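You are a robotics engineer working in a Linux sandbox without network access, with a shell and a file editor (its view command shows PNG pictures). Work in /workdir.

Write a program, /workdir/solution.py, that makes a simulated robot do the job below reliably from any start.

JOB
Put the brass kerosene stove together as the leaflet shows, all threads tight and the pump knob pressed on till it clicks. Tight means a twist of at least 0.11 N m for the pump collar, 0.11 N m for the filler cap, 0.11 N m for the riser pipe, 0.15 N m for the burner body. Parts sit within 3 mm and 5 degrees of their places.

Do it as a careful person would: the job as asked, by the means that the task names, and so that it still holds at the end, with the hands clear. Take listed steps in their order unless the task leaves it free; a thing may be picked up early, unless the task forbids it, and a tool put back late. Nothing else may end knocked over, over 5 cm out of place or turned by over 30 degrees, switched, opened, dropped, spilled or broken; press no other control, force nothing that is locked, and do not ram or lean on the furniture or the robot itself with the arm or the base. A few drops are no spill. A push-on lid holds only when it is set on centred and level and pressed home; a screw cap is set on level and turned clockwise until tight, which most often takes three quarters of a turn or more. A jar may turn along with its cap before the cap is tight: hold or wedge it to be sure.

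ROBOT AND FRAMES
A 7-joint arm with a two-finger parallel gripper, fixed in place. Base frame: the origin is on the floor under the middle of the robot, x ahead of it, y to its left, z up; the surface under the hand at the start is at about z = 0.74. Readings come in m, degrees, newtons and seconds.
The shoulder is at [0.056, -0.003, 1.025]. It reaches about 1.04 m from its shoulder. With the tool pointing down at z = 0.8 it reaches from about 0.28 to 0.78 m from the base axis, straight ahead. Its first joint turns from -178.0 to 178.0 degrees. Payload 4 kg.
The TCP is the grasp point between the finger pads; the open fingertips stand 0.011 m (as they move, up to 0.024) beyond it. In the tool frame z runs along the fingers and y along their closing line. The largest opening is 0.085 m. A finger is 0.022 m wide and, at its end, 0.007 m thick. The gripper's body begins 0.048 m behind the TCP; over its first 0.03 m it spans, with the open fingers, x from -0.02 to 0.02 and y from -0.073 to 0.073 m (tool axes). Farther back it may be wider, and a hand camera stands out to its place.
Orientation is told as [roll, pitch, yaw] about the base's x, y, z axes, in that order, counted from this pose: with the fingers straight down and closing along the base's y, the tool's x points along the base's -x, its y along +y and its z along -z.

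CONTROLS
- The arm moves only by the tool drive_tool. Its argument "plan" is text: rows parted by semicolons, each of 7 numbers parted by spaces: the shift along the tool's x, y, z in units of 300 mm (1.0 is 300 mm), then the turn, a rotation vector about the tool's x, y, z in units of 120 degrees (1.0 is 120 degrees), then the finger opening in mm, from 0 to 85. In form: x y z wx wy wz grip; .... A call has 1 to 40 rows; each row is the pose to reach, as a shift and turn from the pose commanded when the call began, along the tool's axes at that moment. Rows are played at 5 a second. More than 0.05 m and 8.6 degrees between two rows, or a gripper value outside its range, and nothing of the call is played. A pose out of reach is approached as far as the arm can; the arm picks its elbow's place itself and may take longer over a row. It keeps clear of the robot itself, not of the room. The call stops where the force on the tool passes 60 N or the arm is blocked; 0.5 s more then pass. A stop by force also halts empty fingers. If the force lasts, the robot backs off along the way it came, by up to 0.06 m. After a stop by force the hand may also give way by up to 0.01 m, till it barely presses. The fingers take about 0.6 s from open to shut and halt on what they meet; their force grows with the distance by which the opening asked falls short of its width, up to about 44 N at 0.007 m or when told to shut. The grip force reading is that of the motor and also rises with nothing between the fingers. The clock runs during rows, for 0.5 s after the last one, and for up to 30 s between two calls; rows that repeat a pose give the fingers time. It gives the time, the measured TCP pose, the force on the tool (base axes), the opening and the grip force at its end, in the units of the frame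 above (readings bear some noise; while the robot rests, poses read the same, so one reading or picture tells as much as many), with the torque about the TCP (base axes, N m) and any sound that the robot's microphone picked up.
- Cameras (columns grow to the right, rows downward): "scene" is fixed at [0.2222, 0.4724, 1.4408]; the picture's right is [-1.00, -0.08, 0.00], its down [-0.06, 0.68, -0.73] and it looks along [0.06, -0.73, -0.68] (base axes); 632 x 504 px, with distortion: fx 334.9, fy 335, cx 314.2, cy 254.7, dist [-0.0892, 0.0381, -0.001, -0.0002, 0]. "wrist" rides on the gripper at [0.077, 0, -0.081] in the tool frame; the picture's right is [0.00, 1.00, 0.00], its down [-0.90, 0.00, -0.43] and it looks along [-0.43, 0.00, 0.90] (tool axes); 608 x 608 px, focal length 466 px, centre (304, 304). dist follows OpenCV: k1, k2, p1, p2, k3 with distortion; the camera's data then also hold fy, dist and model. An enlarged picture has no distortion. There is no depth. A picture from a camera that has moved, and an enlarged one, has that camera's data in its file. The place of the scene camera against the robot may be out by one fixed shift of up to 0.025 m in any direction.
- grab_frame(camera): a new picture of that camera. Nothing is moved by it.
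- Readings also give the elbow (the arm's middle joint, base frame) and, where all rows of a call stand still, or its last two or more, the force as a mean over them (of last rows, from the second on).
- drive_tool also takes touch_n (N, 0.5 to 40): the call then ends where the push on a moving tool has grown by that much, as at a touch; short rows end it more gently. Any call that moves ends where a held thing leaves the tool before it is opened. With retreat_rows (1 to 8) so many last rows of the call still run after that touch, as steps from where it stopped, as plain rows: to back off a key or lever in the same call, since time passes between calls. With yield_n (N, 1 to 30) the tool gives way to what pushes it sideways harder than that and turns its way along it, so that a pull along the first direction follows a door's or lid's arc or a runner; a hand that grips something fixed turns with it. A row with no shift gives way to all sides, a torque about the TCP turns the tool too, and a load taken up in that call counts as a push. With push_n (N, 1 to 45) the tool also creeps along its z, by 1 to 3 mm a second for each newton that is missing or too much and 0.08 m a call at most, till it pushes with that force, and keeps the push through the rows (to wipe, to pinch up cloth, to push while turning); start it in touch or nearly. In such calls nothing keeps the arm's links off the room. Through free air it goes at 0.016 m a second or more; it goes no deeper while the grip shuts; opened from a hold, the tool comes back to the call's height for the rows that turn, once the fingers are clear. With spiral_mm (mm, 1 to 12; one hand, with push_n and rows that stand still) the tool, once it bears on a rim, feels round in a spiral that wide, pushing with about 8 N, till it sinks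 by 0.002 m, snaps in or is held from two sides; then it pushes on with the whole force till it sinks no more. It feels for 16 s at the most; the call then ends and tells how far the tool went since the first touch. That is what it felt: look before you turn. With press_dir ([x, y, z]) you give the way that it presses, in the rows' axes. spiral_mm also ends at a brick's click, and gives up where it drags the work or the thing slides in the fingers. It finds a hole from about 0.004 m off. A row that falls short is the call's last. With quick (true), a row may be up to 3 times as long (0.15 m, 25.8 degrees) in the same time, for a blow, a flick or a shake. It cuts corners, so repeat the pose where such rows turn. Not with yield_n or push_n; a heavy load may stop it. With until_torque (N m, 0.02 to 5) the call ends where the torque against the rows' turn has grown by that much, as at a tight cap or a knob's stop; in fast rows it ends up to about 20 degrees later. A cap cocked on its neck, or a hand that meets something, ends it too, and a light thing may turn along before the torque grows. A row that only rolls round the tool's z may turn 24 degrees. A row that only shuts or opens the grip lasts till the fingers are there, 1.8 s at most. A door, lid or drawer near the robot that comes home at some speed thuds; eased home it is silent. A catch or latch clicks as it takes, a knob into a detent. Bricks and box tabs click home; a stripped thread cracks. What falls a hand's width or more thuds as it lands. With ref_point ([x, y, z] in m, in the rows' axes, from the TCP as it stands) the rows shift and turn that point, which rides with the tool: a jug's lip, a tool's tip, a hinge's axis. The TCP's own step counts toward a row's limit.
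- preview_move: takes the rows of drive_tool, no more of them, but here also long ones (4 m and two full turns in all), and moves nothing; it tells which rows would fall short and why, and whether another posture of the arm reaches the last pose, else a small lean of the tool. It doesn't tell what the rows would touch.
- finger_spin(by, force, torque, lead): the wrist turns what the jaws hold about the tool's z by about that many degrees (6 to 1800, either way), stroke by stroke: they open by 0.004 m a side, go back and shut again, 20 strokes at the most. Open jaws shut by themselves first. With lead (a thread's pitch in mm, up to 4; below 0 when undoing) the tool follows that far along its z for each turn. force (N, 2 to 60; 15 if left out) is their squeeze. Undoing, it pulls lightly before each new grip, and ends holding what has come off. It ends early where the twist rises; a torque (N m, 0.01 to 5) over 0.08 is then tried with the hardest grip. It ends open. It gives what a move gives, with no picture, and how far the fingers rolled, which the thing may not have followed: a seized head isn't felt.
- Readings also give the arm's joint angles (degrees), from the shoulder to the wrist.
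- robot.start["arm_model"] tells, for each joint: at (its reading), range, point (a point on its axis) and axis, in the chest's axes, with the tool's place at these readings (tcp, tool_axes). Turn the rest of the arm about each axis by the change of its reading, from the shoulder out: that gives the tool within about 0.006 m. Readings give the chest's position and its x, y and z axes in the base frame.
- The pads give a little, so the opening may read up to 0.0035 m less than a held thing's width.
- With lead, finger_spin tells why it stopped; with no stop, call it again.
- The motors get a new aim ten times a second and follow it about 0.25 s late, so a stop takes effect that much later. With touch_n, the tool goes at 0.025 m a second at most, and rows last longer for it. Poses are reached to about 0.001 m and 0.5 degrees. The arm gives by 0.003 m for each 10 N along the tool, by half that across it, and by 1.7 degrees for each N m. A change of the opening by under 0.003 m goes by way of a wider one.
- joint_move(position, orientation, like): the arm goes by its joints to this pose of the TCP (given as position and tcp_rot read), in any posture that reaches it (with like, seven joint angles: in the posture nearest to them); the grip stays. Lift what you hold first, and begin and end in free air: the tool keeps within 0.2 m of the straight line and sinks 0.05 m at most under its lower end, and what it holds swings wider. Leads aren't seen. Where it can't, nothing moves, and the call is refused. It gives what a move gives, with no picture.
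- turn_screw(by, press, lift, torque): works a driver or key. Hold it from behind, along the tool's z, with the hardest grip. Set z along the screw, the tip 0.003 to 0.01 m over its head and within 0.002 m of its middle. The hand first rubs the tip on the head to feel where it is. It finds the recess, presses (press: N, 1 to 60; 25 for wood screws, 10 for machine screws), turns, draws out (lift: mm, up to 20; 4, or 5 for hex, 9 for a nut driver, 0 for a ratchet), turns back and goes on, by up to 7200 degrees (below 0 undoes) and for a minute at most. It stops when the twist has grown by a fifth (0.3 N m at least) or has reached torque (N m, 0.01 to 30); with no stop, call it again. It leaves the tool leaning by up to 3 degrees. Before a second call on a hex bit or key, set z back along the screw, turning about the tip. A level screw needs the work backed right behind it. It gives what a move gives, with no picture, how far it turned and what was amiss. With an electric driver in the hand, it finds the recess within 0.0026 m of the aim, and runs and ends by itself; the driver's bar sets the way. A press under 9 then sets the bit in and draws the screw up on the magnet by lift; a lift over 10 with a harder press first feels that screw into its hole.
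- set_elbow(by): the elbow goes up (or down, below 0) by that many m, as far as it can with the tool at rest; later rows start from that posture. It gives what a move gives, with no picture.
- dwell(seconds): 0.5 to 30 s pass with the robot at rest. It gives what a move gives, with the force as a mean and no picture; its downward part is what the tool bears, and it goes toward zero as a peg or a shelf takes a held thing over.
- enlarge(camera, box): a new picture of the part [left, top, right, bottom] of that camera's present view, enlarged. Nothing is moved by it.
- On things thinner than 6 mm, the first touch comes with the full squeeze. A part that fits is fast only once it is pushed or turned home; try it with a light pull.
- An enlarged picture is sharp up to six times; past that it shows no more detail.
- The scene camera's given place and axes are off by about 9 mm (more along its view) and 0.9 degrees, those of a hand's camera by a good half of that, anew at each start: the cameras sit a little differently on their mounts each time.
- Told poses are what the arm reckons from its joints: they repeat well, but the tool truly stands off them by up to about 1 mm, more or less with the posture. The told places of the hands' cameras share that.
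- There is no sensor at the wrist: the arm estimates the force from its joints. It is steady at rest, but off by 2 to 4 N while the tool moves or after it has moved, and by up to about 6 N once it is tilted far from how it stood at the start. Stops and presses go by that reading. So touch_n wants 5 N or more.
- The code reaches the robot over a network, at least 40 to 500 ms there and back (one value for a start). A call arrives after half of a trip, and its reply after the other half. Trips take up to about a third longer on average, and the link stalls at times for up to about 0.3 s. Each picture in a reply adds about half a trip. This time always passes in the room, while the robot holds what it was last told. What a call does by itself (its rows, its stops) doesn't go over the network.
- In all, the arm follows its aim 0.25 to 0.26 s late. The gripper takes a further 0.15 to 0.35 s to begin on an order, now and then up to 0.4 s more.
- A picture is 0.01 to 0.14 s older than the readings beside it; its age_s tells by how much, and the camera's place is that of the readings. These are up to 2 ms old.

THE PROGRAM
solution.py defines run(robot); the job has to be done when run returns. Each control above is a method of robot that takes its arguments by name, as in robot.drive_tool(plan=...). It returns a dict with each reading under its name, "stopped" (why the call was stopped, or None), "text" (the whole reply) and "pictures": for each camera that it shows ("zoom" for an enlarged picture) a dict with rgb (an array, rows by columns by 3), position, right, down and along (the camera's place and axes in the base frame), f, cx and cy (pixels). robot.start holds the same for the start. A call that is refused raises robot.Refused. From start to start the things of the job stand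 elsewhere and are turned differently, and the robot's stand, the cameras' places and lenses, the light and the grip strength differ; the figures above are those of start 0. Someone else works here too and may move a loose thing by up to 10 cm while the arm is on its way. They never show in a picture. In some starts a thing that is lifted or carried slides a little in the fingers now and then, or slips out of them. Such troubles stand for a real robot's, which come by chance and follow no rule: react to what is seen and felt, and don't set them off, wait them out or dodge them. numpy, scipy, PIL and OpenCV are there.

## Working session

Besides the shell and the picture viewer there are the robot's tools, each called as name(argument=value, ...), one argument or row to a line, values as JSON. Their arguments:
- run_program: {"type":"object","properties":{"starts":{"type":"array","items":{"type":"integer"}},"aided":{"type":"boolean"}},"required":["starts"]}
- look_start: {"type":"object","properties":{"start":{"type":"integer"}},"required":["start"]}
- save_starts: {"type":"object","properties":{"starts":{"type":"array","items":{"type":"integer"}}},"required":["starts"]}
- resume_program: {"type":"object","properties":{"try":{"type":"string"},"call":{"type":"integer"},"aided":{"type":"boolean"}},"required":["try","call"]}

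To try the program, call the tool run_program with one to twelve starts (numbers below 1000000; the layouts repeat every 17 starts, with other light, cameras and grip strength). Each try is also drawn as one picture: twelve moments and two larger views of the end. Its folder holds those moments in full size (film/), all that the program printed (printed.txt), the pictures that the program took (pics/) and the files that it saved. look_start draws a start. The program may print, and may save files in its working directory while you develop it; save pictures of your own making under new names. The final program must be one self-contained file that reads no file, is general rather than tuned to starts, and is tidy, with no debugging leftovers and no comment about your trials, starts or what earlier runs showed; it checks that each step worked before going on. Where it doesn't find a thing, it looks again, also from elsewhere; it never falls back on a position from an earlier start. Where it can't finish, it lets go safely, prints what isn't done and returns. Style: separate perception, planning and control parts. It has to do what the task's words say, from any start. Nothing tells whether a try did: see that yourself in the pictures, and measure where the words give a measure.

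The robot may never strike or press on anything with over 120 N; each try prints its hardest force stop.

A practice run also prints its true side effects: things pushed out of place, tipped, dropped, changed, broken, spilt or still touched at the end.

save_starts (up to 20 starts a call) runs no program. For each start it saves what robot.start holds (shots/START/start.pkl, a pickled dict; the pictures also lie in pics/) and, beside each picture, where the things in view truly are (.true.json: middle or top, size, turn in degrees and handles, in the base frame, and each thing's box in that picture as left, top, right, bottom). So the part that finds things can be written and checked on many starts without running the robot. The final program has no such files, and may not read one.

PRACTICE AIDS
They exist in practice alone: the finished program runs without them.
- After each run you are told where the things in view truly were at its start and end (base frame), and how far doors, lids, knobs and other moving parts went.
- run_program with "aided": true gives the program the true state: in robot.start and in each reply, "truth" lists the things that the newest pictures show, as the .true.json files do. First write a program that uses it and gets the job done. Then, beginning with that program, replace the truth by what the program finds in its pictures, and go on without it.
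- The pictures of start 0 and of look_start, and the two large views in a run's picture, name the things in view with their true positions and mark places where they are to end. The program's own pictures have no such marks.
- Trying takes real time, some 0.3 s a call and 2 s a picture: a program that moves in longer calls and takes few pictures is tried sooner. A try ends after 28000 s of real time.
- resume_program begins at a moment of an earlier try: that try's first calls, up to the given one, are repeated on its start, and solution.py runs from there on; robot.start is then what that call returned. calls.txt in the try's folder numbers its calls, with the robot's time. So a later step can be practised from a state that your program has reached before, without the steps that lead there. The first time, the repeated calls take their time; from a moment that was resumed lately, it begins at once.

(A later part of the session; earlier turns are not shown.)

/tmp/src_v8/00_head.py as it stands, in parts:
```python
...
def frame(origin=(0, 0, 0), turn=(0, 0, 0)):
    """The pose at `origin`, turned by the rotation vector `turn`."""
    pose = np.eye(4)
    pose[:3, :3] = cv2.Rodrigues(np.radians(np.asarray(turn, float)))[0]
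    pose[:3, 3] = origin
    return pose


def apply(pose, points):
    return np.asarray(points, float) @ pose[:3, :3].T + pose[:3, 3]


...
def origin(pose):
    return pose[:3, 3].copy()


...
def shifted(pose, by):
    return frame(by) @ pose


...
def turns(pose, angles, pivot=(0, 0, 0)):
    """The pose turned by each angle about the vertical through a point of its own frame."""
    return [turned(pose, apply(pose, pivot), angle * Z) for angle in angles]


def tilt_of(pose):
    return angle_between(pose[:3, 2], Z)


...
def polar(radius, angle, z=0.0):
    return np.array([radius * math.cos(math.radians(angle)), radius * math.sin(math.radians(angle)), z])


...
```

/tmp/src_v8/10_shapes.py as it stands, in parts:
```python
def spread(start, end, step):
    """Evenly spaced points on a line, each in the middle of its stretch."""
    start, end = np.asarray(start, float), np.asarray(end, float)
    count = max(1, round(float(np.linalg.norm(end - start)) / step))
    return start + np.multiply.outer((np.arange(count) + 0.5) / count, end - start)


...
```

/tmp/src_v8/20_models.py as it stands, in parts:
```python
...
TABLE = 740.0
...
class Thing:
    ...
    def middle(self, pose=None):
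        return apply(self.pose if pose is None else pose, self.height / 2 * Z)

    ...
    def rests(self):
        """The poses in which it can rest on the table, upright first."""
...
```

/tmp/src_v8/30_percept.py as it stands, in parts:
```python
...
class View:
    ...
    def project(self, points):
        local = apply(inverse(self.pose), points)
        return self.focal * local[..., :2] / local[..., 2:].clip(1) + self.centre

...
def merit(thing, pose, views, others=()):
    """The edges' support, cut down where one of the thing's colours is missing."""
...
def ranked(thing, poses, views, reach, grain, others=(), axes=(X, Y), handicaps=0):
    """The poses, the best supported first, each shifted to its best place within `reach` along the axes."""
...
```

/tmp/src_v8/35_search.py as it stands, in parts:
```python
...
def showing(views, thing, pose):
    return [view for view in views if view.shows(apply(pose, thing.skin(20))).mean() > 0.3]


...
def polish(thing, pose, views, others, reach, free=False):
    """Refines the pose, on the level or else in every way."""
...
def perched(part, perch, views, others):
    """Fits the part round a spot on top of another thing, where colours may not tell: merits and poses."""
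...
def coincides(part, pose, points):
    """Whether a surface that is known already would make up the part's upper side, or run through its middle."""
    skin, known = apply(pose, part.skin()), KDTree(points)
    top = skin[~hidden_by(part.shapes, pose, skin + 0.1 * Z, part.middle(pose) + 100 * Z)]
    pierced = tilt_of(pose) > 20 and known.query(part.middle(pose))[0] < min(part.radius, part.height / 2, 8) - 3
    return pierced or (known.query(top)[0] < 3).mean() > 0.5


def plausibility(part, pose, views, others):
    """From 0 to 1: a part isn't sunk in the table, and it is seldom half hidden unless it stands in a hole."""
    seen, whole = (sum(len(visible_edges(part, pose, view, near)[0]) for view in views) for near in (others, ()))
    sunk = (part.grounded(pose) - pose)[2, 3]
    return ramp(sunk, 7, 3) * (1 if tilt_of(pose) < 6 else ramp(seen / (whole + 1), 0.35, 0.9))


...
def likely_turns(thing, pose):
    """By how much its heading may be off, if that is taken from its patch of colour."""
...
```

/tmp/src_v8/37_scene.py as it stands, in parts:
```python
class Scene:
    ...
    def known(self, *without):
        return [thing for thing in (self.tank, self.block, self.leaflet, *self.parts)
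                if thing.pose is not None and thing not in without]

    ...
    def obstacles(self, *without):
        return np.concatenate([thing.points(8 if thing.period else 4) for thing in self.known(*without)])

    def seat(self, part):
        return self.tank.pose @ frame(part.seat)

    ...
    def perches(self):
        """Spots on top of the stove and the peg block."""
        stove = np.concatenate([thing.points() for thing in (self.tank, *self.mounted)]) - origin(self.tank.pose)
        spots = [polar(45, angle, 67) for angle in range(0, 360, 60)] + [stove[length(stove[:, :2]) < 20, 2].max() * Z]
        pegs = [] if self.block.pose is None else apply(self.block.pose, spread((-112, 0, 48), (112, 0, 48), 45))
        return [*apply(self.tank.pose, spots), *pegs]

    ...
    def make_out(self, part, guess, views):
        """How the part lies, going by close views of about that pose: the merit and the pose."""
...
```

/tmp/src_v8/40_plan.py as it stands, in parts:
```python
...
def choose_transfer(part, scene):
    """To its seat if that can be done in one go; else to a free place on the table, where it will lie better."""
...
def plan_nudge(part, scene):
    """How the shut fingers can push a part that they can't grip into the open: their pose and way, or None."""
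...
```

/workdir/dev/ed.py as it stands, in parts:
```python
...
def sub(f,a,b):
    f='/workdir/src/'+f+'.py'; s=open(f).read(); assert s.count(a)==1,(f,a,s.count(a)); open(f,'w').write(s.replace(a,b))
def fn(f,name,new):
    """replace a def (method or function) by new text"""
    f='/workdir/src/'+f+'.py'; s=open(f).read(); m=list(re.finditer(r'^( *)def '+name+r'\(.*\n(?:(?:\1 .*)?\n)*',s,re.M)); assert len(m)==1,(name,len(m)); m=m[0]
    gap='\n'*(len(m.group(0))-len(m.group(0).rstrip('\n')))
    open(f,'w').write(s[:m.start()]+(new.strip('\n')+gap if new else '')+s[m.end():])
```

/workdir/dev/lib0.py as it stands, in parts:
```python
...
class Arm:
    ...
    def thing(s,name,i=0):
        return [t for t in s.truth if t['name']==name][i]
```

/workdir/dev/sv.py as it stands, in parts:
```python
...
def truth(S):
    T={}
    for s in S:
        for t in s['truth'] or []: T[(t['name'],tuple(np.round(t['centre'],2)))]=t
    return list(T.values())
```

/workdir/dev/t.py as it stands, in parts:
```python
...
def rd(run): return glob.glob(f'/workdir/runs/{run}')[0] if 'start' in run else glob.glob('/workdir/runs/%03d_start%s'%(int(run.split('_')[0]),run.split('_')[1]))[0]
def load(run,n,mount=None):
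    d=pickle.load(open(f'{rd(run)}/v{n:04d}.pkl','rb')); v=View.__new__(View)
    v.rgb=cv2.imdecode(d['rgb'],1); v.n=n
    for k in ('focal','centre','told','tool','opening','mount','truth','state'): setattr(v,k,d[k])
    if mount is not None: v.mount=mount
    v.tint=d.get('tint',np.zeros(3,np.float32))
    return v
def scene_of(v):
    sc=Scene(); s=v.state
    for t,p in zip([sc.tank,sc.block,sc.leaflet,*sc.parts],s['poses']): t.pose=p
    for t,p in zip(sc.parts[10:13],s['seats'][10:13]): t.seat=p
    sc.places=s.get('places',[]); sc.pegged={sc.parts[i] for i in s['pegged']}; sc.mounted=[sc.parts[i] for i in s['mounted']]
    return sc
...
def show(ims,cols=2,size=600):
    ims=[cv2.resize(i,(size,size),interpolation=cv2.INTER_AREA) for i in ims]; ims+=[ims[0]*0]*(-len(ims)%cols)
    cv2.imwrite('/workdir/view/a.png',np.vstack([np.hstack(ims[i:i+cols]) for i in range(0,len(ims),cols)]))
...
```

View /workdir/view/a.png

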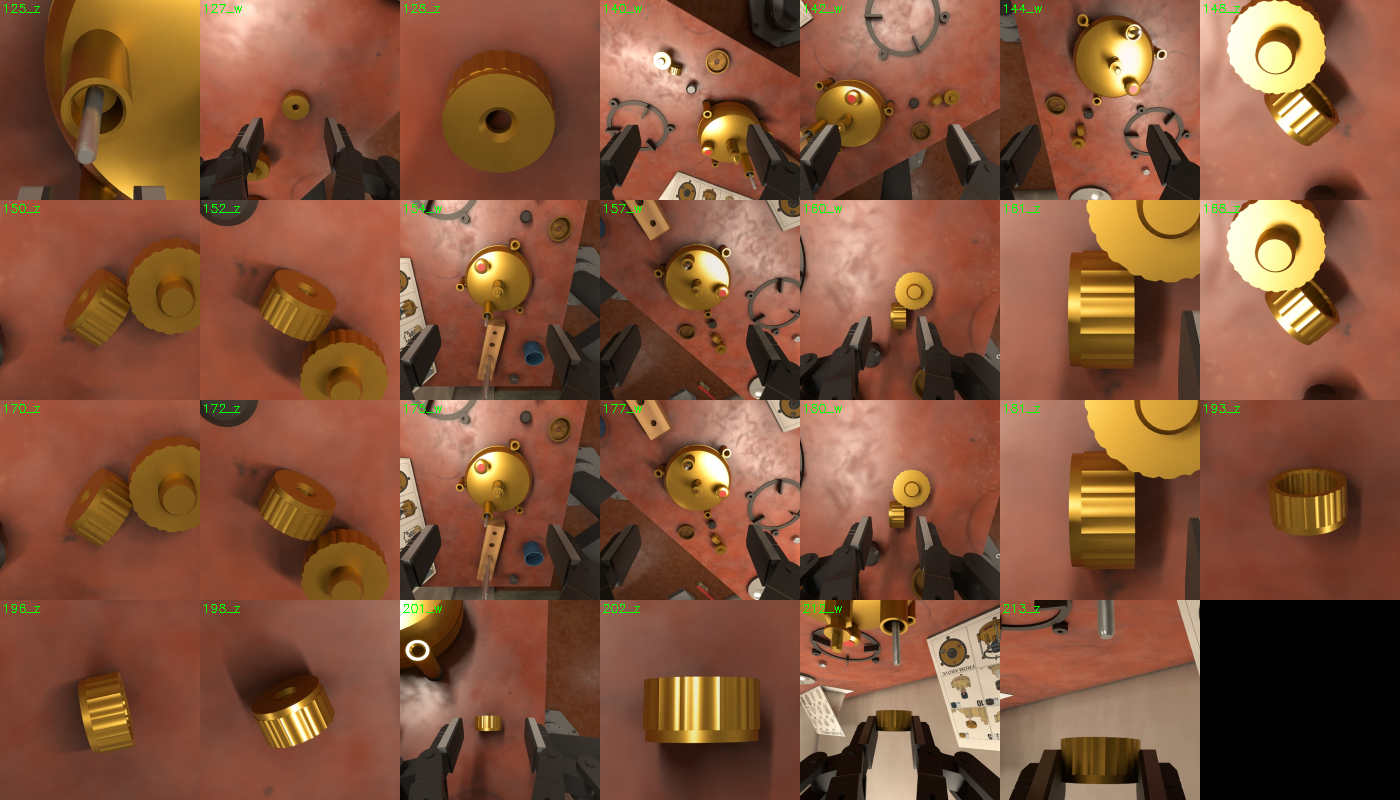

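View /workdir/view/b.png

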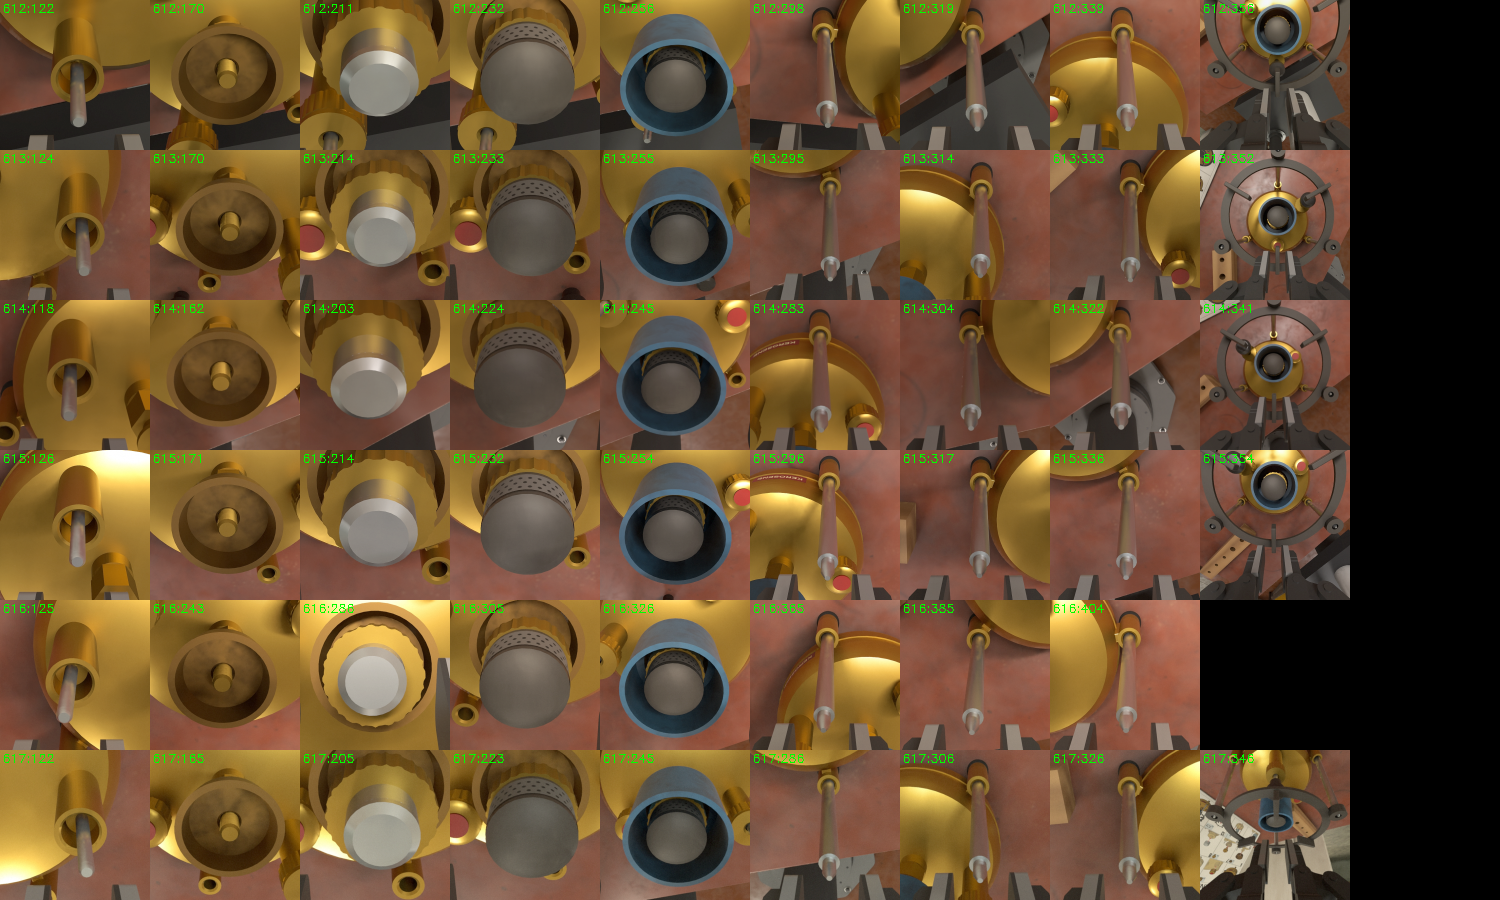

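```bash
cd /workdir && cp solution.py /tmp/solution_18of18.py && cat src/35_search.py src/36_locate.py src/37_scene.py
```

```text
class ColourMap:
    """What several pictures say together about the materials in the room above a part of the table."""
    CELL, STOREY = 4.0, 10.0

    def __init__(self, views, centre, reach):
        steps = np.arange(-reach, reach + 1, self.CELL)
        self.places = np.dstack([*np.meshgrid(centre[0] + steps, centre[1] + steps), np.zeros((len(steps),) * 2)])
        self.views, self.layers = views, {}

    def layer(self, colour, storey):
        if (colour, storey) not in self.layers:
            points = self.places + (TABLE + storey * self.STOREY) * Z
            seen = np.array([sample(view.likeness(colour), view.project(points), np.nan) for view in self.views])
            self.layers[colour, storey] = np.nansum(seen, 0) / (np.isfinite(seen).sum(0) + 0.2).astype(np.float32)
        return self.layers[colour, storey]

    def share(self, colour, probes):
        """For each place: the share of the probe points that have that colour, were the thing there."""
        total = 0
        for x, y, z in probes:
            layer = self.layer(colour, round((z - TABLE) / self.STOREY))
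            move = np.float32([[1, 0, -x / self.CELL], [0, 1, -y / self.CELL]])
            total = total + cv2.warpAffine(layer, move, layer.shape, flags=cv2.INTER_NEAREST)
        return total / len(probes)

    def spots(self, thing, rest, angles, count, taken=(), grounds=("red",)):
        """The likeliest poses: where the thing's colour lies in its shape, with those of the grounds round it."""
        on, beside = probes_of(thing, rest)
        colour, headings = thing.colour, [frame(turn=angle * Z) for angle in angles]

        def set_off(probes):
            return np.minimum(sum(self.share(ground, probes) for ground in grounds if ground != colour), 1)

        scores = np.array([self.share(colour, apply(turn, on)) * set_off(apply(turn, beside)) for turn in headings])
        best = scores.max(0)
        for other in taken:
            skin = other.points(4)
            cells = (skin[skin[:, 2] > TABLE + 5] - self.places[0, 0])[:, :2] / self.CELL
            for cell in np.unique(cells.round().astype(int), axis=0):
                cv2.circle(best, cell, 2, 0, -1)
        for _ in range(count):
            cell = np.unravel_index(best.argmax(), best.shape)
            if best[cell] < 0.08:
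                return
            yield shifted(headings[scores[:, cell[0], cell[1]].argmax()] @ rest, self.places[cell])
            cv2.circle(best, cell[::-1], 6, 0, -1)

    def matches(self, thing, rest, others, fallen=False):
        """Fits the thing's model at its likeliest spots: the merit and the pose for each."""
        angles = range(0, 360 if fallen else thing.period or 360, 5) if has_heading(thing, rest) else [0]
        taken = [other for other in others if other.colour in ("paper", thing.colour) or not (fallen and thing.large)]
        grounds = ("red", "brass", "wood") if fallen else ("red",)
        reach, coarse = 8 if fallen else max(8, thing.radius / 7), max(1.0, thing.radius / 100)
        for pose in self.spots(thing, rest, angles, 4 if thing.period or thing.probes else 10, taken, grounds):
            if views := showing(self.views, thing, pose):
                if fallen and thing.slim:
                    pose = fit_slim(thing, pose, views, others)
                else:
                    poses = turns(pose, likely_turns(thing, pose), thing.height / 2 * Z)
                    pose = best_shift(thing, poses, views, reach, 1.4 * coarse, others)
                pose = polish(thing, pose, views, others, 2 * coarse, fallen and len(views) > 1)
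                yield merit(thing, pose, views, others), pose


def showing(views, thing, pose):
    return [view for view in views if view.shows(apply(pose, thing.skin(20))).mean() > 0.3]


def end_for_end(thing, pose):
    return pose @ frame(thing.height * Z, 180 * X)


def polish(thing, pose, views, others, reach, free=False):
    """Refines the pose, on the level or else in every way."""
    if not free:
        play = 3, 3, 0, 0, 0, 2 * has_heading(thing, pose)
        return refine(thing, pose, views, play, others, reach, frame(thing.middle(pose)))
    for _ in range(2):
        play = 2, 2, 2, 6, 6, 2 * bool(thing.period)
        pose = refine(thing, pose, views, play, others, reach, pose @ frame(thing.height / 2 * Z))
    return pose


def fit_slim(part, guess, views, others):
    """The pose of a fallen leg, whose colour tells its line, or of the pump rod, whose washer tells its place."""
    pivot = part.probes[0].mean(0) if part.probes else part.height / 2 * Z
    poses = turns(guess, likely_turns(part, guess), pivot)
    poses += [pose @ frame(2 * pivot, 180 * X) for pose in poses]
    return best_shift(part, poses, views, 6 if part.probes else (0, 6, 24), 1.4, others, guess[:3, :3].T)


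def propped(part):
    """Poses of a large part that leans on something, or lies on top of it."""
    flat, slopes = part.rests()[0 if part.period else 1], (9, 18, 27, 38) + (52, 68) * part.slim
    poses = [flat @ frame(turn=roll * Z) for roll in range(0, part.period or 1, 30)]
    poses = [part.grounded(turned(pose, part.middle(pose), -slope * Y)) for pose in poses for slope in slopes]
    return poses + [shifted(flat, height * Z) for height in (48, 70)]


def perched(part, perch, views, others):
    """Fits the part round a spot on top of another thing, where colours may not tell: merits and poses."""
    poses = []
    for rest in part.rests():
        poses += turns(shifted(rest, perch - TABLE * Z), likely_turns(part, rest), part.height / 2 * Z)
    views = showing(views, part, poses[0])
    if len(views) > 1:
        for pose in ranked(part, poses, views, (30, 30, 5), 2.5, axes=(X, Y, Z))[:3]:
            pose = polish(part, pose, views, others, 3, free=True)
            yield merit(part, pose, views, others), pose


def swayed(part, pose, angle):
    middle = part.height / 2 * Z
    return [pose @ frame(middle, (x, y, 0)) @ frame(-middle) for x in (-angle, 0, angle) for y in (-angle, 0, angle)]


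def fit_freely(part, guess, views, others):
    """The pose of a part that is near the guess. A small part may lie any way up, a large one end for end."""
    if part.large:
        poses = swayed(part, guess, 4) + swayed(part, end_for_end(part, guess), 4)
    else:
        poses = [frame(part.middle(guess), heading * Z) @ frame(turn=tilt * Y) @ frame(-part.height / 2 * Z)
                 for tilt in range(0, 181, 15) for heading in spread(0, 360, 15 / (polar(1, tilt)[1] + 0.01))]
    fits = []
    for pose in [guess, *ranked(part, poses, views, (10, 10, 14), 2, others, guess[:3, :3].T)[:8]]:
        for way_round in (pose, end_for_end(part, pose)):
            near = best_shift(part, swayed(part, way_round, 1.5) if part.large else [way_round], views,
                              (2, 2, 5), 0.8, others, pose[:3, :3].T)
            fits.append(polish(part, near, views, others, 0.8 if part.large else 1.5, free=True))
    best = max(fits, key=lambda fit: evidence(part, fit, views, others))
    usual = polish(part, best_shift(part, [usual_rest(part, best)], views, 2, 0.4, others), views, others, 0.8)
    return usual if 1.15 * evidence(part, usual, views, others) > evidence(part, best, views, others) else best


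def usual_rest(part, pose):
    """About that pose, but lying flat on the table if the part is slim, and else standing on it."""
    rest = frame(turn=bearing(pose[:3, 0 if part.period else 2]) * Z) @ part.rests()[1 if part.slim else 0]
    return shifted(rest, (part.middle(pose) - part.middle(rest)) * (1, 1, 0))


def coincides(part, pose, points):
    """Whether a surface that is known already would make up the part's upper side, or run through its middle."""
    skin, known = apply(pose, part.skin()), KDTree(points)
    top = skin[~hidden_by(part.shapes, pose, skin + 0.1 * Z, part.middle(pose) + 100 * Z)]
    pierced = tilt_of(pose) > 20 and known.query(part.middle(pose))[0] < min(part.radius, part.height / 2, 8) - 3
    return pierced or (known.query(top)[0] < 3).mean() > 0.5


def plausibility(part, pose, views, others):
    """From 0 to 1: a part isn't sunk in the table, and it is seldom half hidden unless it stands in a hole."""
    seen, whole = (sum(len(visible_edges(part, pose, view, near)[0]) for view in views) for near in (others, ()))
    sunk = (part.grounded(pose) - pose)[2, 3]
    return ramp(sunk, 7, 3) * (1 if tilt_of(pose) < 6 else ramp(seen / (whole + 1), 0.35, 0.9))


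def has_heading(thing, pose):
    """Whether a turn about the vertical changes the thing's looks."""
    return bool(thing.period) or 4 < tilt_of(pose) < 174


def likely_turns(thing, pose):
    """By how much its heading may be off, if that is taken from its patch of colour."""
    if not has_heading(thing, pose):
        return [0]
    if thing.extent < 50 or thing.name == "tank":
        return np.arange(0, 360, 300 / max(thing.extent, 25))
    return range(-5, 6)


def probes_of(thing, pose, count=32):
    """Points on the top of the thing's main material, and points just beside the thing, as seen from above."""
    if thing.probes:
        return [apply(pose, points) for points in thing.probes]
    whole = apply(pose, thing.skin())
    main = apply(pose, Thing("main", [shape for shape in thing.shapes if shape.colour == thing.colour]).skin())
    corner = whole[:, :2].min(0) - 20

    def disc(cells):
        return cv2.getStructuringElement(cv2.MORPH_ELLIPSE, (2 * cells + 1,) * 2)

    def grown(skin, cells):
        top = np.zeros((np.ptp(whole[:, :2], axis=0) / 2).astype(int) + 21, np.float32)
        np.maximum.at(top, tuple(((skin[:, :2] - corner) / 2).round().astype(int).T), skin[:, 2])
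        return cv2.dilate(top, disc(cells))

    def chosen(heights):
        cells = np.argwhere(heights > 0)
        cells = cells[(np.arange(count) * 0.618 % 1 * len(cells)).astype(int)]
        return np.column_stack([cells * 2 + corner, heights[tuple(cells.T)]])

    return chosen(cv2.erode(grown(main, 2), disc(2))), chosen(grown(whole, 6) * (grown(whole, 4) == 0))

def sight_tank(tank, guess, view, angles):
    """The tank's pose as one view has it, while the camera's mount is still unknown: support and pose."""
    body = Thing("body", tank.shapes[:1])
    pose = best_shift(body, [shifted(guess, z * Z) for z in range(-25, 26, 5)], [view], 40, 2)
    pose = best_shift(tank, turns(pose, angles), [view], 4, 2)
    for reach in (4, 2):
        pose = refine(tank, pose, [view], (5, 5, 8, 0.5, 0.5, 3), reach=reach)
    return support(tank, pose, [view])[0], pose


def calibrate(tank, sightings):
    """Sets the camera's mount so that all the (view, pose) sightings agree; returns the tank's pose."""
    views, marks = [view for view, _ in sightings], tank.skin(30)
    seen = np.array([view.project(apply(pose, marks)) for view, pose in sightings])
    first, play = sightings[0][1], (4, 4, 8, 0.5, 0.5, 0.5)

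    def settle(x):
        views[0].mount[:] = frame(x[:3], x[3:6])
        return frame((first[0, 3] + x[6], first[1, 3] + x[7], TABLE), (bearing(first[:3, 0]) + x[8]) * Z)

    def misses(x):
        world = apply(settle(x), marks)
        pixels = np.array([view.project(world) for view in views])
        return np.concatenate([x[:6] / play, (pixels - seen).ravel() * 1.5 / math.sqrt(len(marks))])

    pose = settle(least_squares(misses, np.zeros(9)).x)
    for reach in (2, 1, 1):
        pose = refine(tank, pose, views, (5, 5, 0, 0, 0, 2), reach=reach, mount_play=play)
    return pose


def doubt(pose, expected):
    """How much more support it takes to believe that a held part has tipped from the expected pose to that one."""
    return 0.04 * math.sqrt(min(angle_between(pose[:3, 2], expected[:3, 2]), 9))


def fit_in_hand(part, view, slides, tilts):
    """The pose of a held part that may have slid down, and tipped about the closing line, by so much."""
    def best(poses, reach):
        return best_shift(part, poses, [view], reach, 0.4, (), plane, [doubt(pose, part.pose) for pose in poses])

    def pinched(pose):
        points = apply(pose, part.waist())
        return points[length(points - apply(view.tool, (fingertip(part.width) - 8) * Z)).argmin()]

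    level = frame(turn=heading_of(view.tool) * Z)
    plane, sways = level[:3, :2].T, part.large
    tipped = [turned(part.pose, pinched(part.pose), tilt * plane[1]) for tilt in tilts]
    from_above = tilt_of(view.tool) > 150
    pose = best([shifted(pose, -slide * Z) for pose in tipped for slide in slides], (6 if from_above else 0.8, 3))
    if sways:
        angles = itertools.product((-0.6, 0, 0.6), np.arange(-4, 4.1, 0.5))
        pose = best([turned(pose, pinched(pose), by @ plane) for by in angles], 0.4)
    play = (1, 1, 1, sways, sways or len(tilts) > 1, bool(part.period))
    return refine(part, pose, [view], play, reach=0.6, pivot=shifted(level, pinched(pose)))


def fit_within_play(part, seat, views, others):
    """The pose of a part on that seat: a slim one may lean in its socket, another may sit a little aside."""
    if not part.slim:
        return best_shift(part, turns(seat, (0, -0.6, 0.6) if part.period else [0]), views, 2, 0.2, others)
    tip = Thing("tip", [Lathe("steel", *part.shapes[-1].outline.clip((0, 0.9 * part.height)))])
    aside = origin(best_shift(tip, [seat], views, 5, 0.2, others)) - origin(seat)
    return turned(seat, origin(seat), np.degrees(np.cross(Z, aside) / part.height))
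class Scene:
    """Where the things are, kept up to date from pictures."""
    CERTAIN, FOUND, MADE_OUT, GLIMPSED = 0.62, 0.45, 0.35, 0.28

    def __init__(self):
        self.tank, self.block, self.leaflet, self.parts = make_tank(), make_peg_block(), make_leaflet(), make_parts()
        self.rod = next(part for part in self.parts if part.name == "pump rod")
        self.pegged = {part for part in self.parts if part.peg}
        self.mounted = []
        self.places = []

    def known(self, *without):
        return [thing for thing in (self.tank, self.block, self.leaflet, *self.parts)
                if thing.pose is not None and thing not in without]

    def exposed(self):
        """The parts that sit loosely on the stove, with no later one over them."""
        def covered(part):
            later = [other for other in self.parts[self.parts.index(part) + 1:] if other.pose is not None]
            return any(length((other.middle() - part.middle())[:2]) < 25 for other in later)

        return [part for part in self.mounted if not (part.fastened or covered(part))]

    def riders(self, thing):
        return {self.tank: self.mounted, self.block: self.pegged}.get(thing, [])

    def obstacles(self, *without):
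        return np.concatenate([thing.points(8 if thing.period else 4) for thing in self.known(*without)])

    def seat(self, part):
        return self.tank.pose @ frame(part.seat)

    def put(self, thing, pose):
        """Notes a thing's pose; what stands on it goes along."""
        for part in self.riders(thing):
            part.pose = pose @ (frame(part.peg) if thing is self.block else inverse(thing.pose) @ part.pose)
        thing.pose = pose

    def find_tank(self, views):
        """Finds the tank in the survey's pictures, and with it the camera's mount; tells whether it did."""
        for guess in ColourMap(views, (450, 50), 650).spots(self.tank, frame(TABLE * Z), [0], 3):
            near = [view for view in views if view.shows(apply(guess, self.tank.skin(20))).mean() > 0.5]
            sightings = [sight_tank(self.tank, guess, view, range(0, 360, 3)) for view in near]
            if sightings:
                guess = at_height(max(sightings, key=lambda sighting: sighting[0])[1], TABLE)
                if self.calibrate(guess, near):
                    return True
        return False

    def calibrate(self, guess, views):
        sightings = [(view, *sight_tank(self.tank, guess, view, [0])) for view in views]
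        good = [(view, pose) for view, score, pose in sightings if score > 0.55]
        if good:
            self.put(self.tank, calibrate(self.tank, good))
        return len(good)

    def find(self, thing, colours):
        """Looks for the thing, standing on the table, all over the colour map; tells whether it was found."""
        matches = colours.matches(thing, frame(TABLE * Z), self.known(thing, *self.riders(thing)))
        score, pose = max(matches, key=lambda match: match[0], default=(0, None))
        if score < self.FOUND:
            return False
        if thing is self.block:
            pose = max(turns(pose, (0, 180)), key=lambda block: sum(
                support(part, block @ frame(part.peg), colours.views, grain=1.5)[0] for part in self.pegged))
        self.put(thing, pose)
        self.places.append(origin(pose))
        return True

    def find_rest(self, colours):
        """Finds all but the tank. The round parts look much alike, so they are dealt out to the spots together."""
        alike = [part for part in self.parts if not (part.peg or part.period)]
        for thing in (self.leaflet, self.block, *(part for part in self.parts if part.period)):
            self.find(thing, colours)
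        spots, best = [], {}
        for row, part in enumerate(alike):
            for score, pose in colours.matches(part, frame(TABLE * Z), self.known(*alike)):
                spots.append(origin(pose))
                pair = row, np.argmax(length(spots - origin(pose)) < 20)
                best[pair] = max(best.get(pair, (0, None)), (score, pose), key=lambda match: match[0])
        scores = np.zeros((len(alike), len(spots)))
        for pair, (score, _) in best.items():
            scores[pair] = score
        for pair in zip(*linear_sum_assignment(scores, maximize=True)):
            if scores[pair] > self.MADE_OUT:
                self.put(alike[pair[0]], best[pair][1])
                self.places.append(spots[pair[1]])

    def perches(self):
        """Spots on top of the stove and the peg block."""
        stove = np.concatenate([thing.points() for thing in (self.tank, *self.mounted)]) - origin(self.tank.pose)
        spots = [polar(45, angle, 67) for angle in range(0, 360, 60)] + [stove[length(stove[:, :2]) < 20, 2].max() * Z]
        pegs = [] if self.block.pose is None else apply(self.block.pose, spread((-112, 0, 48), (112, 0, 48), 45))
        return [*apply(self.tank.pose, spots), *pegs]

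    def suspects(self, part, colours):
        """Poses in which the part may have come to rest after a fall, the likeliest first."""
        others = self.known(part)
        rests = part.rests() + (propped(part) if part.large else [])
        matches = [match for rest in rests for match in colours.matches(part, rest, others, fallen=True)]
        if part.extent < 50:
            matches += [match for perch in self.perches() for match in perched(part, perch, colours.views, others)]
        matches = [(score * plausibility(part, pose, colours.views, others), pose) for score, pose in matches]
        poses, surfaces = [], self.obstacles(part)
        for score, pose in sorted(matches, key=lambda match: -match[0]):
            apart = all(length(part.middle(pose) - part.middle(other)) > 15 for other in poses)
            if score > 0.2 and apart and not coincides(part, pose, surfaces):
                poses.append(pose)
        return poses

    def make_out(self, part, guess, views):
        """How the part lies, going by close views of about that pose: the merit and the pose."""
        others = self.known(part)
        pose = fit_freely(part, guess, views, others)
        if len(showing(views, part, pose)) < 2 or coincides(part, pose, self.obstacles(part)):
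            return 0, pose
        score = max(merit(part, pose, views, others), support(part, pose, views, others)[0] - 0.15)
        return score * plausibility(part, pose, views, others), pose

    def track(self, thing, views):
        """Corrects the place of a thing that is at rest; tells whether it is still about there."""
        others, turnable = self.known(thing), has_heading(thing, thing.pose)
        pose = best_shift(thing, turns(thing.pose, (0, -1.5, 1.5) if turnable else [0]), views, 6, 0.7, others)
        pose = polish(thing, pose, views, others, 1.0)
        there = merit(thing, pose, views, others) > (self.FOUND if thing is self.block else self.MADE_OUT)
        if there:
            self.put(thing, pose)
        return there

    def track_held(self, part, view):
        """Corrects the pose of the part between the fingers; tells whether it was made out."""
        pose = fit_in_hand(part, view, range(-2, 11), [0])
        if support(part, pose, [view]) < self.CERTAIN:
            far = fit_in_hand(part, view, range(-10, 29, 2), range(-24, 25, 3))
            if support(part, far, [view]) > support(part, pose, [view]) + 0.02 + doubt(far, part.pose):
                pose = far
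        there = support(part, pose, [view])[0] > self.GLIMPSED
        if there:
            part.pose = pose
        return there

    def track_seated(self, part, views):
        """Tells whether the part is seen on its seat rather than above it, and notes how it stands there."""
        others = self.known(part)
        rises = np.arange(0, 17, 4) * (3 if part.slim else 1)
        poses = [fit_within_play(part, shifted(self.seat(part), rise * Z), views, others) for rise in rises]
        scores = [support(part, pose, views, others)[0] for pose in poses]
        there = scores[0] > max(self.MADE_OUT, max(scores) - 0.06)
        if there:
            part.pose = poses[0]
        return there
```

```bash
cd /workdir && grep -v "\. drive\|\. joint\|\. set_e" runs/051_start319/log.txt | sed -n '/=====/,$p' | grep -v "look_round\|look_closely" | cut -c1-170 | head -40; cat dev/r2.py
```

```text
37 ===== pump rod 91
37 > put_on pump rod
37 > fetch pump rod
37 > approach pump rod
41  < track peg block True [341.5 564.5 740. ] d [-1.2 -1.8  0. ] sup 0.79 v[40, 41] err [ 0.5 -1.5 -0. ] tilt 0.0/0 0.2s
41 > grasp pump rod
45 > insert pump rod
45 > aim pump rod
46 NOTE injected drop pump rod
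46 TROUBLE in aim injected
46 > recover pump rod
46 > release 
49 > search pump rod
49 > search_part pump rod
49 > colour_maps pump rod
63  < make_out pump rod 0.01 [666. 304. 768.] err [ 303.3 -243.2  -54.8] tilt 50.1/27 [59, 61, 63]
69  < make_out pump rod 0.00 [629. 327. 797.] err [ 265.9 -219.6  -26. ] tilt 96.0/27 [65, 67, 69]
75  < make_out pump rod 0.00 [609. 315. 792.] err [ 246.1 -231.7  -30.7] tilt 98.9/27 [71, 73, 75]
89  < make_out pump rod 0.00 [342. 567. 788.] err [-20.7  20.  -35.5] tilt 6.4/27 [85, 87, 89]
89 > survey 
92    ! the robot refused joint_move: it found no way there; nothing moved
121  < make_out pump rod 0.00 [630. 439. 747.] err [ 267.5 -108.2  -75.9] tilt 92.0/27 [116, 118, 121]
127  < make_out pump rod 0.00 [504. 410. 747.] err [ 140.9 -136.6  -75.9] tilt 92.0/27 [123, 125, 127]
133  < make_out pump rod 0.00 [649. 497. 747.] err [286.2 -49.5 -75.9] tilt 92.0/27 [129, 131, 133]
133 TROUBLE in search the pump rod isn't to be seen
133 NOTE GAVE UP pump rod
134 NOTE [([0.363, 0.547, 0.823], 27)]
134 > withdraw 
135 > withdraw 
exec(open('/workdir/dev/t.py').read())
for a in sys.argv[1:]:
    run,n,i=a.split(':'); V=[load(run,k) for k in range(int(n),int(n)+14) if os.path.exists(f'{rd(run)}/v{k:04d}.pkl')][:3]; sc=scene_of(V[-1]); p=sc.parts[int(i)]; t0=time.time()
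    S=sc.suspects(p,ColourMap(V,p.middle(),300)); O=sc.known(p)
    print(a,[v.n for v in V],[(t['centre'],t['tilt']) for t in V[-1].truth[p.name]],[(p.middle(s).round(),round(tilt_of(s)),round(merit(p,s,showing(V,p,s),O),2).item()) for s in S[:3]],round(time.time()-t0))
```

```bash
cd /workdir && export OMP_NUM_THREADS=1 && ls runs/051_start319/v00[4-9]*.pkl | tr '\n' ' ' | sed 's#runs/051_start319/##g'; grep -n -A12 '"pump rod"' src/20_models.py | head -30; timeout 200 python3 - <<'E'
exec(open('/workdir/dev/t.py').read())
V=[load('51_319',k) for k in list(range(49,58))+[85,87,89] if os.path.exists(f'runs/051_start319/v{k:04d}.pkl')]
ims=[]
for v in V:
    u=v.project(np.array([[363,547,823.]]))[0]; im=np.ascontiguousarray(v.rgb[:,:,::-1])
    ims.append(cv2.resize(cv2.getRectSubPix(im,(200,200),tuple(map(float,u))),(600,600),interpolation=cv2.INTER_CUBIC) if v.n<60 else im)
show(ims,3,400)
E
```

```text
v0040.pkl v0041.pkl v0052.pkl v0054.pkl v0056.pkl v0059.pkl v0061.pkl v0063.pkl v0065.pkl v0067.pkl v0069.pkl v0071.pkl v0073.pkl v0075.pkl v0077.pkl v0079.pkl v0081.pkl v0083.pkl v0085.pkl v0087.pkl v0089.pkl v0094.pkl v0096.pkl v0098.pkl 146:        Part("pump rod", rod, seat=PUMP_SITE + 69 * Z, entry=56, grip=78 * Z, width=6, depth=10, peg=(-45, 0, 6),
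147-             probes=(38 * Z + 2 * SIX_WAYS, 38 * Z + 22 * SIX_WAYS)),
148-        Part("pump collar", [collar], seat=PUMP_SITE + 115 * Z, entry=42, grip=9 * Z, width=30, depth=6,
149-             on_rod=True, twist=0.22),
150-        Part("spirit cup", [cup], seat=119.5 * Z, entry=15.5, grip=13 * Z, width=54, depth=10),
151-        Part("burner body", [burner], seat=122.5 * Z, entry=12.5, grip=28 * Z, width=37.5, depth=9, twist=0.28),
152-        Part("burner thimble", [thimble], seat=156.5 * Z, entry=9, grip=9 * Z, width=24, depth=6.5),
153-        Part("flame cap", [flame_cap], seat=156.5 * Z, entry=16, grip=13 * Z, width=34, depth=9),
154-        Part("wind shield", [shield], seat=129.5 * Z, entry=51, grip=40 * Z, width=61, depth=12),
155-        Part("pump knob", [knob], seat=PUMP_SITE + 147 * Z, entry=10, grip=19 * Z, width=26, depth=9,
156-             on_rod=True, clicks=True),
157-        *(Part("stove leg", [leg], seat=site + 22 * Z, entry=38, grip=154 * Z, width=10, depth=11, peg=(45 * i, 0, 6))
158-          for i, site in enumerate(LEG_SITES)),
```

View /workdir/view/a.png

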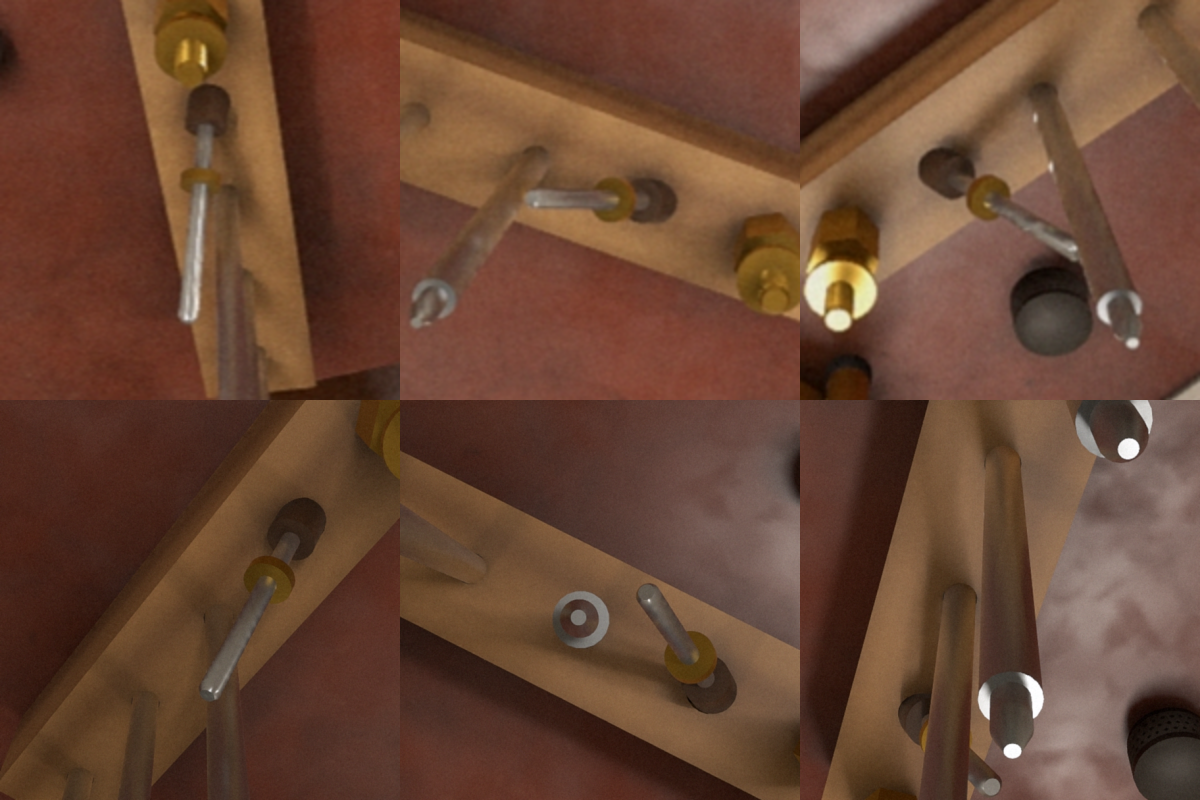

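```bash
cd /workdir && export OMP_NUM_THREADS=1 && grep -n -A22 "^def ranked" src/30_percept.py; grep -n -A6 "^def spread\|^def polar" src/00_head.py; grep -n "slim\|large\|sag" src/20_models.py src/10_shapes.py; cat dev/x3.py
```

```text
167:def ranked(thing, poses, views, reach, grain, others=(), axes=(X, Y), handicaps=0):
168-    """The poses, the best supported first, each shifted to its best place within `reach` along the axes."""
169-    limits = np.broadcast_to(np.round(np.divide(reach, grain)), len(axes))
170-    steps = np.array(list(itertools.product(*(np.arange(-limit, limit + 1) for limit in limits))))
171-    shifts = grain * steps[length(steps / (limits + 0.5)) <= 1] @ axes
172-    scores = np.array([support(thing, pose, views, others, shifts, grain) for pose in poses])
173-    return [shifted(poses[i], shifts[scores[i].argmax()]) for i in np.argsort(handicaps - scores.max(1))]
174-
175-
176-def best_shift(*arguments, **options):
177-    return ranked(*arguments, **options)[0]
178-
179-
180-def edge_offsets(view, pixels, normals, reach):
181-    """Along each normal: the way to the likeliest edge within `reach` pixels, and how clear that edge is."""
182-    steps = np.arange(-math.ceil(2 * reach) - 3, math.ceil(2 * reach) + 4) / 2
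183-    line = sample(view.smooth(1), pixels[:, None] + normals[:, None] * steps[:, None], np.nan)
184-    slope = np.nan_to_num(length(line[:, 4:] - line[:, :-4]))
185-    before, here, after, steps = slope[:, :-2], slope[:, 1:-1], slope[:, 2:], steps[3:-3]
186-    peaks = ((here > before) & (here >= after)) * np.sqrt(here) * np.exp(-(steps / reach) ** 2)
187-    best = np.arange(len(pixels)), peaks.argmax(1)
188-    bend = np.minimum(before[best] - 2 * here[best] + after[best], -1e-9)
189-    offsets = steps[best[1]] + (0.25 * (before[best] - after[best]) / bend).clip(-0.5, 0.5)
90:def polar(radius, angle, z=0.0):
91-    return np.array([radius * math.cos(math.radians(angle)), radius * math.sin(math.radians(angle)), z])
92-
93-
94-def bearing(vector):
95-    return math.degrees(math.atan2(vector[1], vector[0]))
96-
src/20_models.py:72:        return tilt_of(pose) < 4 and length(origin(pose) - origin(place)) < (5 if self.slim else 2.5)
src/20_models.py:79:    def sag(self):
src/20_models.py:84:    def large(self):
src/20_models.py:88:    def slim(self):

# recovery practice: parts are let go once at a random moment of their carry
import random
DROP=float(os.environ.get('DROP',0.5)); _dropped=set(); _travel=Job.travel
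def travel(self,goal):
    part,arm=self.held,self.arm
    if part and part not in _dropped:
        _dropped.add(part)
        if random.random()<DROP:
            P=paced([arm.pose,*route(arm.pose,goal,arm.joints[6],arm.width,part,inverse(self.in_hand),self.scene.obstacles(part))],25)[:36]; k=random.randrange(int(len(P)*.75)); P=(P+[P[-1]]*4)[:k+4]
            rows=[(*origin(w)/300,*turn_of(w)/120,0 if i<k else part.width+10) for i,w in enumerate(inverse(arm.pose)@P)]
            arm.call('drive_tool',plan=';'.join(' '.join(f'{x:.6f}' for x in r) for r in rows)); arm.width=0; log('NOTE injected drop',part.name)
            raise Trouble('injected')
    return _travel(self,goal)
Job.travel=travel
_inst=Job.install
def install(self,part,**a):
    if a: return _inst(self,part,**a)
    try: _inst(self,part)
    except (Trouble,StopIteration) as e:
        log('NOTE GAVE UP',part.name); self.arm.call('grab_frame',camera='scene'); log('NOTE',[(t['centre'],t['tilt']) for t in DEV.truth[part.name]]); self.withdraw(); part.pose=None
        skip={'riser pipe':'spirit cup,burner body,burner thimble,flame cap,wind shield','pump rod':'pump collar,pump knob','spirit cup':'burner body,burner thimble,flame cap,wind shield','burner body':'burner thimble,flame cap','stove leg':'pan ring'}.get(part.name,'').split(',')
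        ONLY[:]=[p.name for p in self.scene.parts if p.name not in skip and (not ONLY or p.name in ONLY)]
Job.install=install
_rec=Job.recover; _fails={}
def recover(self,part):
    if _fails.get(part,0)>=1: raise StopIteration
    try: _rec(self,part)
    except Trouble as e:
        _fails[part]=_fails.get(part,0)+("to be seen" in str(e)); raise
Job.recover=recover
```

```bash
cd /workdir && export OMP_NUM_THREADS=1 && grep -n -A4 "^def spread" src/*.py; sed -n 74,92p src/20_models.py; timeout 500 python3 - <<'E'
exec(open('/workdir/dev/t.py').read())
def wedged(part, mouth, views, others):
    poses = [frame(mouth - 4 * Z, polar(tilt, heading))
             for tilt in range(1, 44, 3) for heading in np.arange(0, 360, 170 / tilt)]
    views = showing(views, part, poses[0])
    if len(views) > 1:
        for pose in ranked(part, poses, views, (3, 3, 5), 2.5, axes=(X, Y, Z))[:3]:
            pose = polish(part, pose, views, others, 3, free=True)
            yield merit(part, pose, views, others), pose
V=[load('51_319',k) for k in (52,54,56)]; sc=scene_of(V[-1]); p=sc.rod; O=sc.known(p); t=time.time()
M=list(wedged(p,apply(sc.block.pose,(p.peg[0],0,48)),V,O))
for s,q in M: print(s,p.middle(q),tilt_of(q),plausibility(p,q,V,O),coincides(p,q,sc.obstacles(p)))
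print(time.time()-t)
M2=list(wedged(p,origin(sc.seat(p))+p.entry*Z,V,O)); print([m[0] for m in M2])
s,q=sc.make_out(p,max(M,key=lambda m:m[0])[1],[load('51_319',k) for k in (85,87,89)]); print(s,p.middle(q),tilt_of(q),origin(q))
p.pose=q; t=time.time(); pl=choose_transfer(p,sc); print(pl and (pl.ease,pl.opening,tilt_of(pl.source@pl.grasp),origin(pl.target),origin(pl.grasp)),time.time()-t)
if not pl: print(plan_nudge(p,sc))
E
```

```text
src/10_shapes.py:2:def spread(start, end, step):
src/10_shapes.py-3-    """Evenly spaced points on a line, each in the middle of its stretch."""
src/10_shapes.py-4-    start, end = np.asarray(start, float), np.asarray(end, float)
src/10_shapes.py-5-    count = max(1, round(float(np.linalg.norm(end - start)) / step))
src/10_shapes.py-6-    return start + np.multiply.outer((np.arange(count) + 0.5) / count, end - start)
    @property
    def fastened(self):
        return bool(self.twist) or self.clicks

    @property
    def sag(self):
        """The extra room that it needs below it when carried, since a long part can slide far in the fingers."""
        return float(np.clip(self.extent - 25, 0, 25))

    @property
    def large(self):
        return self.extent > 42

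    @property
    def slim(self):
        return bool(self.height > 8 * self.radius)


def make_tank():
0.6094378364816343 [364.03 546.11 823.08] 26.61733967893956 1.0 False
0.6096411952129765 [364.04 546.11 823.1 ] 26.628553334177248 1.0 False
0.6124425266324912 [364.03 546.11 823.09] 26.631570228941264 1.0 False
3.81345796585083
[np.float64(0.16376277351878932), np.float64(0.17661361529449288), np.float64(0.21922260956370224)]
0.5066238970751189 [364.36 546.6  824.  ] 27.039265271012063 [370.42 527.54 784.81]
(np.float64(0.1545151370013557), 28, 152.69342250221865, array([554.48, 142.36, 748.63]), array([-19.67,  -0.  ,  66.9 ])) 20.272326231002808
```

```bash
cd /workdir && export OMP_NUM_THREADS=1 && timeout 560 python3 - <<'E'
exec(open('dev/ed.py').read())
fn('35_search','perched','''def perched(part, perch):
    """Poses of a small part at rest on that spot on top of another thing."""
    return [pose for rest in part.rests()
            for pose in turns(shifted(rest, perch - TABLE * Z), likely_turns(part, rest), part.height / 2 * Z)]


def wedged(mouth):
    """Poses of a slim part that stands aslant, with its foot caught in the mouth of a hole."""
    return [frame(mouth - 4 * Z, polar(tilt, heading))
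            for tilt in range(4, 44, 3) for heading in spread(0, 360, 170 / tilt)]


def outline_matches(part, poses, reach, views, others):
    """Fits the part within reach of those poses by its edges alone, where colours may not tell: merits and poses."""
    views = showing(views, part, poses[0])
    if len(views) > 1:
        for pose in ranked(part, poses, views, (reach, reach, 5), 2.5, axes=(X, Y, Z))[:3]:
            pose = polish(part, pose, views, others, 3, free=True)
            yield merit(part, pose, views, others), pose
''')
sub('37_scene','''        if part.extent < 50:
            matches += [match for perch in self.perches() for match in perched(part, perch, colours.views, others)]
''','''        for perch in self.perches() if part.extent < 50 else ():
            matches += outline_matches(part, perched(part, perch), 30, colours.views, others)
        for mouth in self.mouths(part) if part.slim else ():
            matches += outline_matches(part, wedged(mouth), 3, colours.views, others)
''')
sub('37_scene','''    def suspects(self, part, colours):''','''    def mouths(self, part):
        """The mouths of the part's socket on the stove and of its hole in the peg block."""
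        socket = apply(self.seat(part), part.entry * Z)
        return [socket] if self.block.pose is None else [socket, apply(self.block.pose, (*part.peg[:2], 48))]

    def suspects(self, part, colours):''')
E
git diff --no-index --stat /tmp/src_v8 src | cat; grep -n "48" src/20_models.py src/35_search.py src/37_scene.py; cat > dev/w1.py <<'E'
exec(open('/workdir/dev/t.py').read())
import re
C=[]
for f in sorted(glob.glob('runs/0[3-5]*/log.txt')):
    seen=set()
    for l in open(f):
        m=re.match(r'(\d+) > colour_maps (pump rod|stove leg)',l)
        if m: C.append((f.split('/')[1],int(m[1]),m[2]))
for run,n,name in C[int(sys.argv[1])::2]:
    V=[load(run,k) for k in range(n+1,n+14) if os.path.exists(f'{rd(run)}/v{k:04d}.pkl')][:3]
    if len(V)<3 or V[0].focal>500: continue
    sc=scene_of(V[-1]); p=next((q for q in sc.parts if q.name==name and q not in sc.mounted and q.pose is not None),None)
    if p is None: continue
    O=sc.known(p); T=[(t['centre'],t['tilt']) for t in V[-1].truth.get(name,[]) if t['tilt']>3 or name=='pump rod']
    print(run,n,name,[round(float(max([s*plausibility(p,q,V,O)*(not coincides(p,q,sc.obstacles(p))) for s,q in outline_matches(p,wedged(m),3,V,O)],default=0)),2) for m in sc.mouths(p)],[(c[2],t) for c,t in T],flush=True)
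E
(timeout 500 python3 dev/w1.py 0 > /tmp/w0 2>&1 & timeout 500 python3 dev/w1.py 1 > /tmp/w1 2>&1; wait); cat /tmp/w0 /tmp/w1 | sort | cut -c1-110
```

```text
src/20_models.py:104:    return Thing("peg block", [Block("wood", (-115, -25, 0), (115, 25, 48))], period=180)
src/35_search.py:98:    return poses + [shifted(flat, height * Z) for height in (48, 70)]
src/37_scene.py:93:        pegs = [] if self.block.pose is None else apply(self.block.pose, spread((-112, 0, 48), (112, 0, 48), 45))
src/37_scene.py:99:        return [socket] if self.block.pose is None else [socket, apply(self.block.pose, (*part.peg[:2], 48))]
032_start68 269 stove leg [0.06, 0.0] [(0.745, 90)]
032_start68 418 stove leg [0.02, 0.0] [(0.745, 90), (0.745, 90)]
032_start75 679 stove leg [0.0, 0.03] [(0.745, 90)]
032_start76 310 stove leg [0.0, 0.07] [(0.768, 107)]
032_start76 378 stove leg [0.0, 0.14] [(0.768, 107)]
032_start80 566 stove leg [0.1, 0.01] [(0.78, 66)]
032_start80 734 stove leg [0.02, 0.0] [(0.745, 90)]
036_start215 519 stove leg [0.15, 0.0] [(0.781, 65)]
036_start216 352 stove leg [0.0, 0.04] [(0.745, 90)]
036_start217 389 stove leg [0.19, 0.0] [(0.745, 90)]
036_start218 401 stove leg [0.0, 0.04] [(0.745, 90)]
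036_start224 533 stove leg [0.0, 0.09] [(0.005, 90), (0.793, 90)]
036_start230 339 stove leg [0.05, 0.03] [(0.768, 107)]
036_start230 440 stove leg [0.0, 0.01] [(0.745, 90)]
051_start319 49 pump rod [0.19, 0.61] [(0.823, 27)]
051_start410 47 pump rod [0.31, 0.0] [(0.832, 0)]
051_start424 48 pump rod [0.0, 0.0] [(0.747, 91)]
051_start434 102 pump rod [0.0, 0.0] [(0.747, 91)]bash: git: command not found
```

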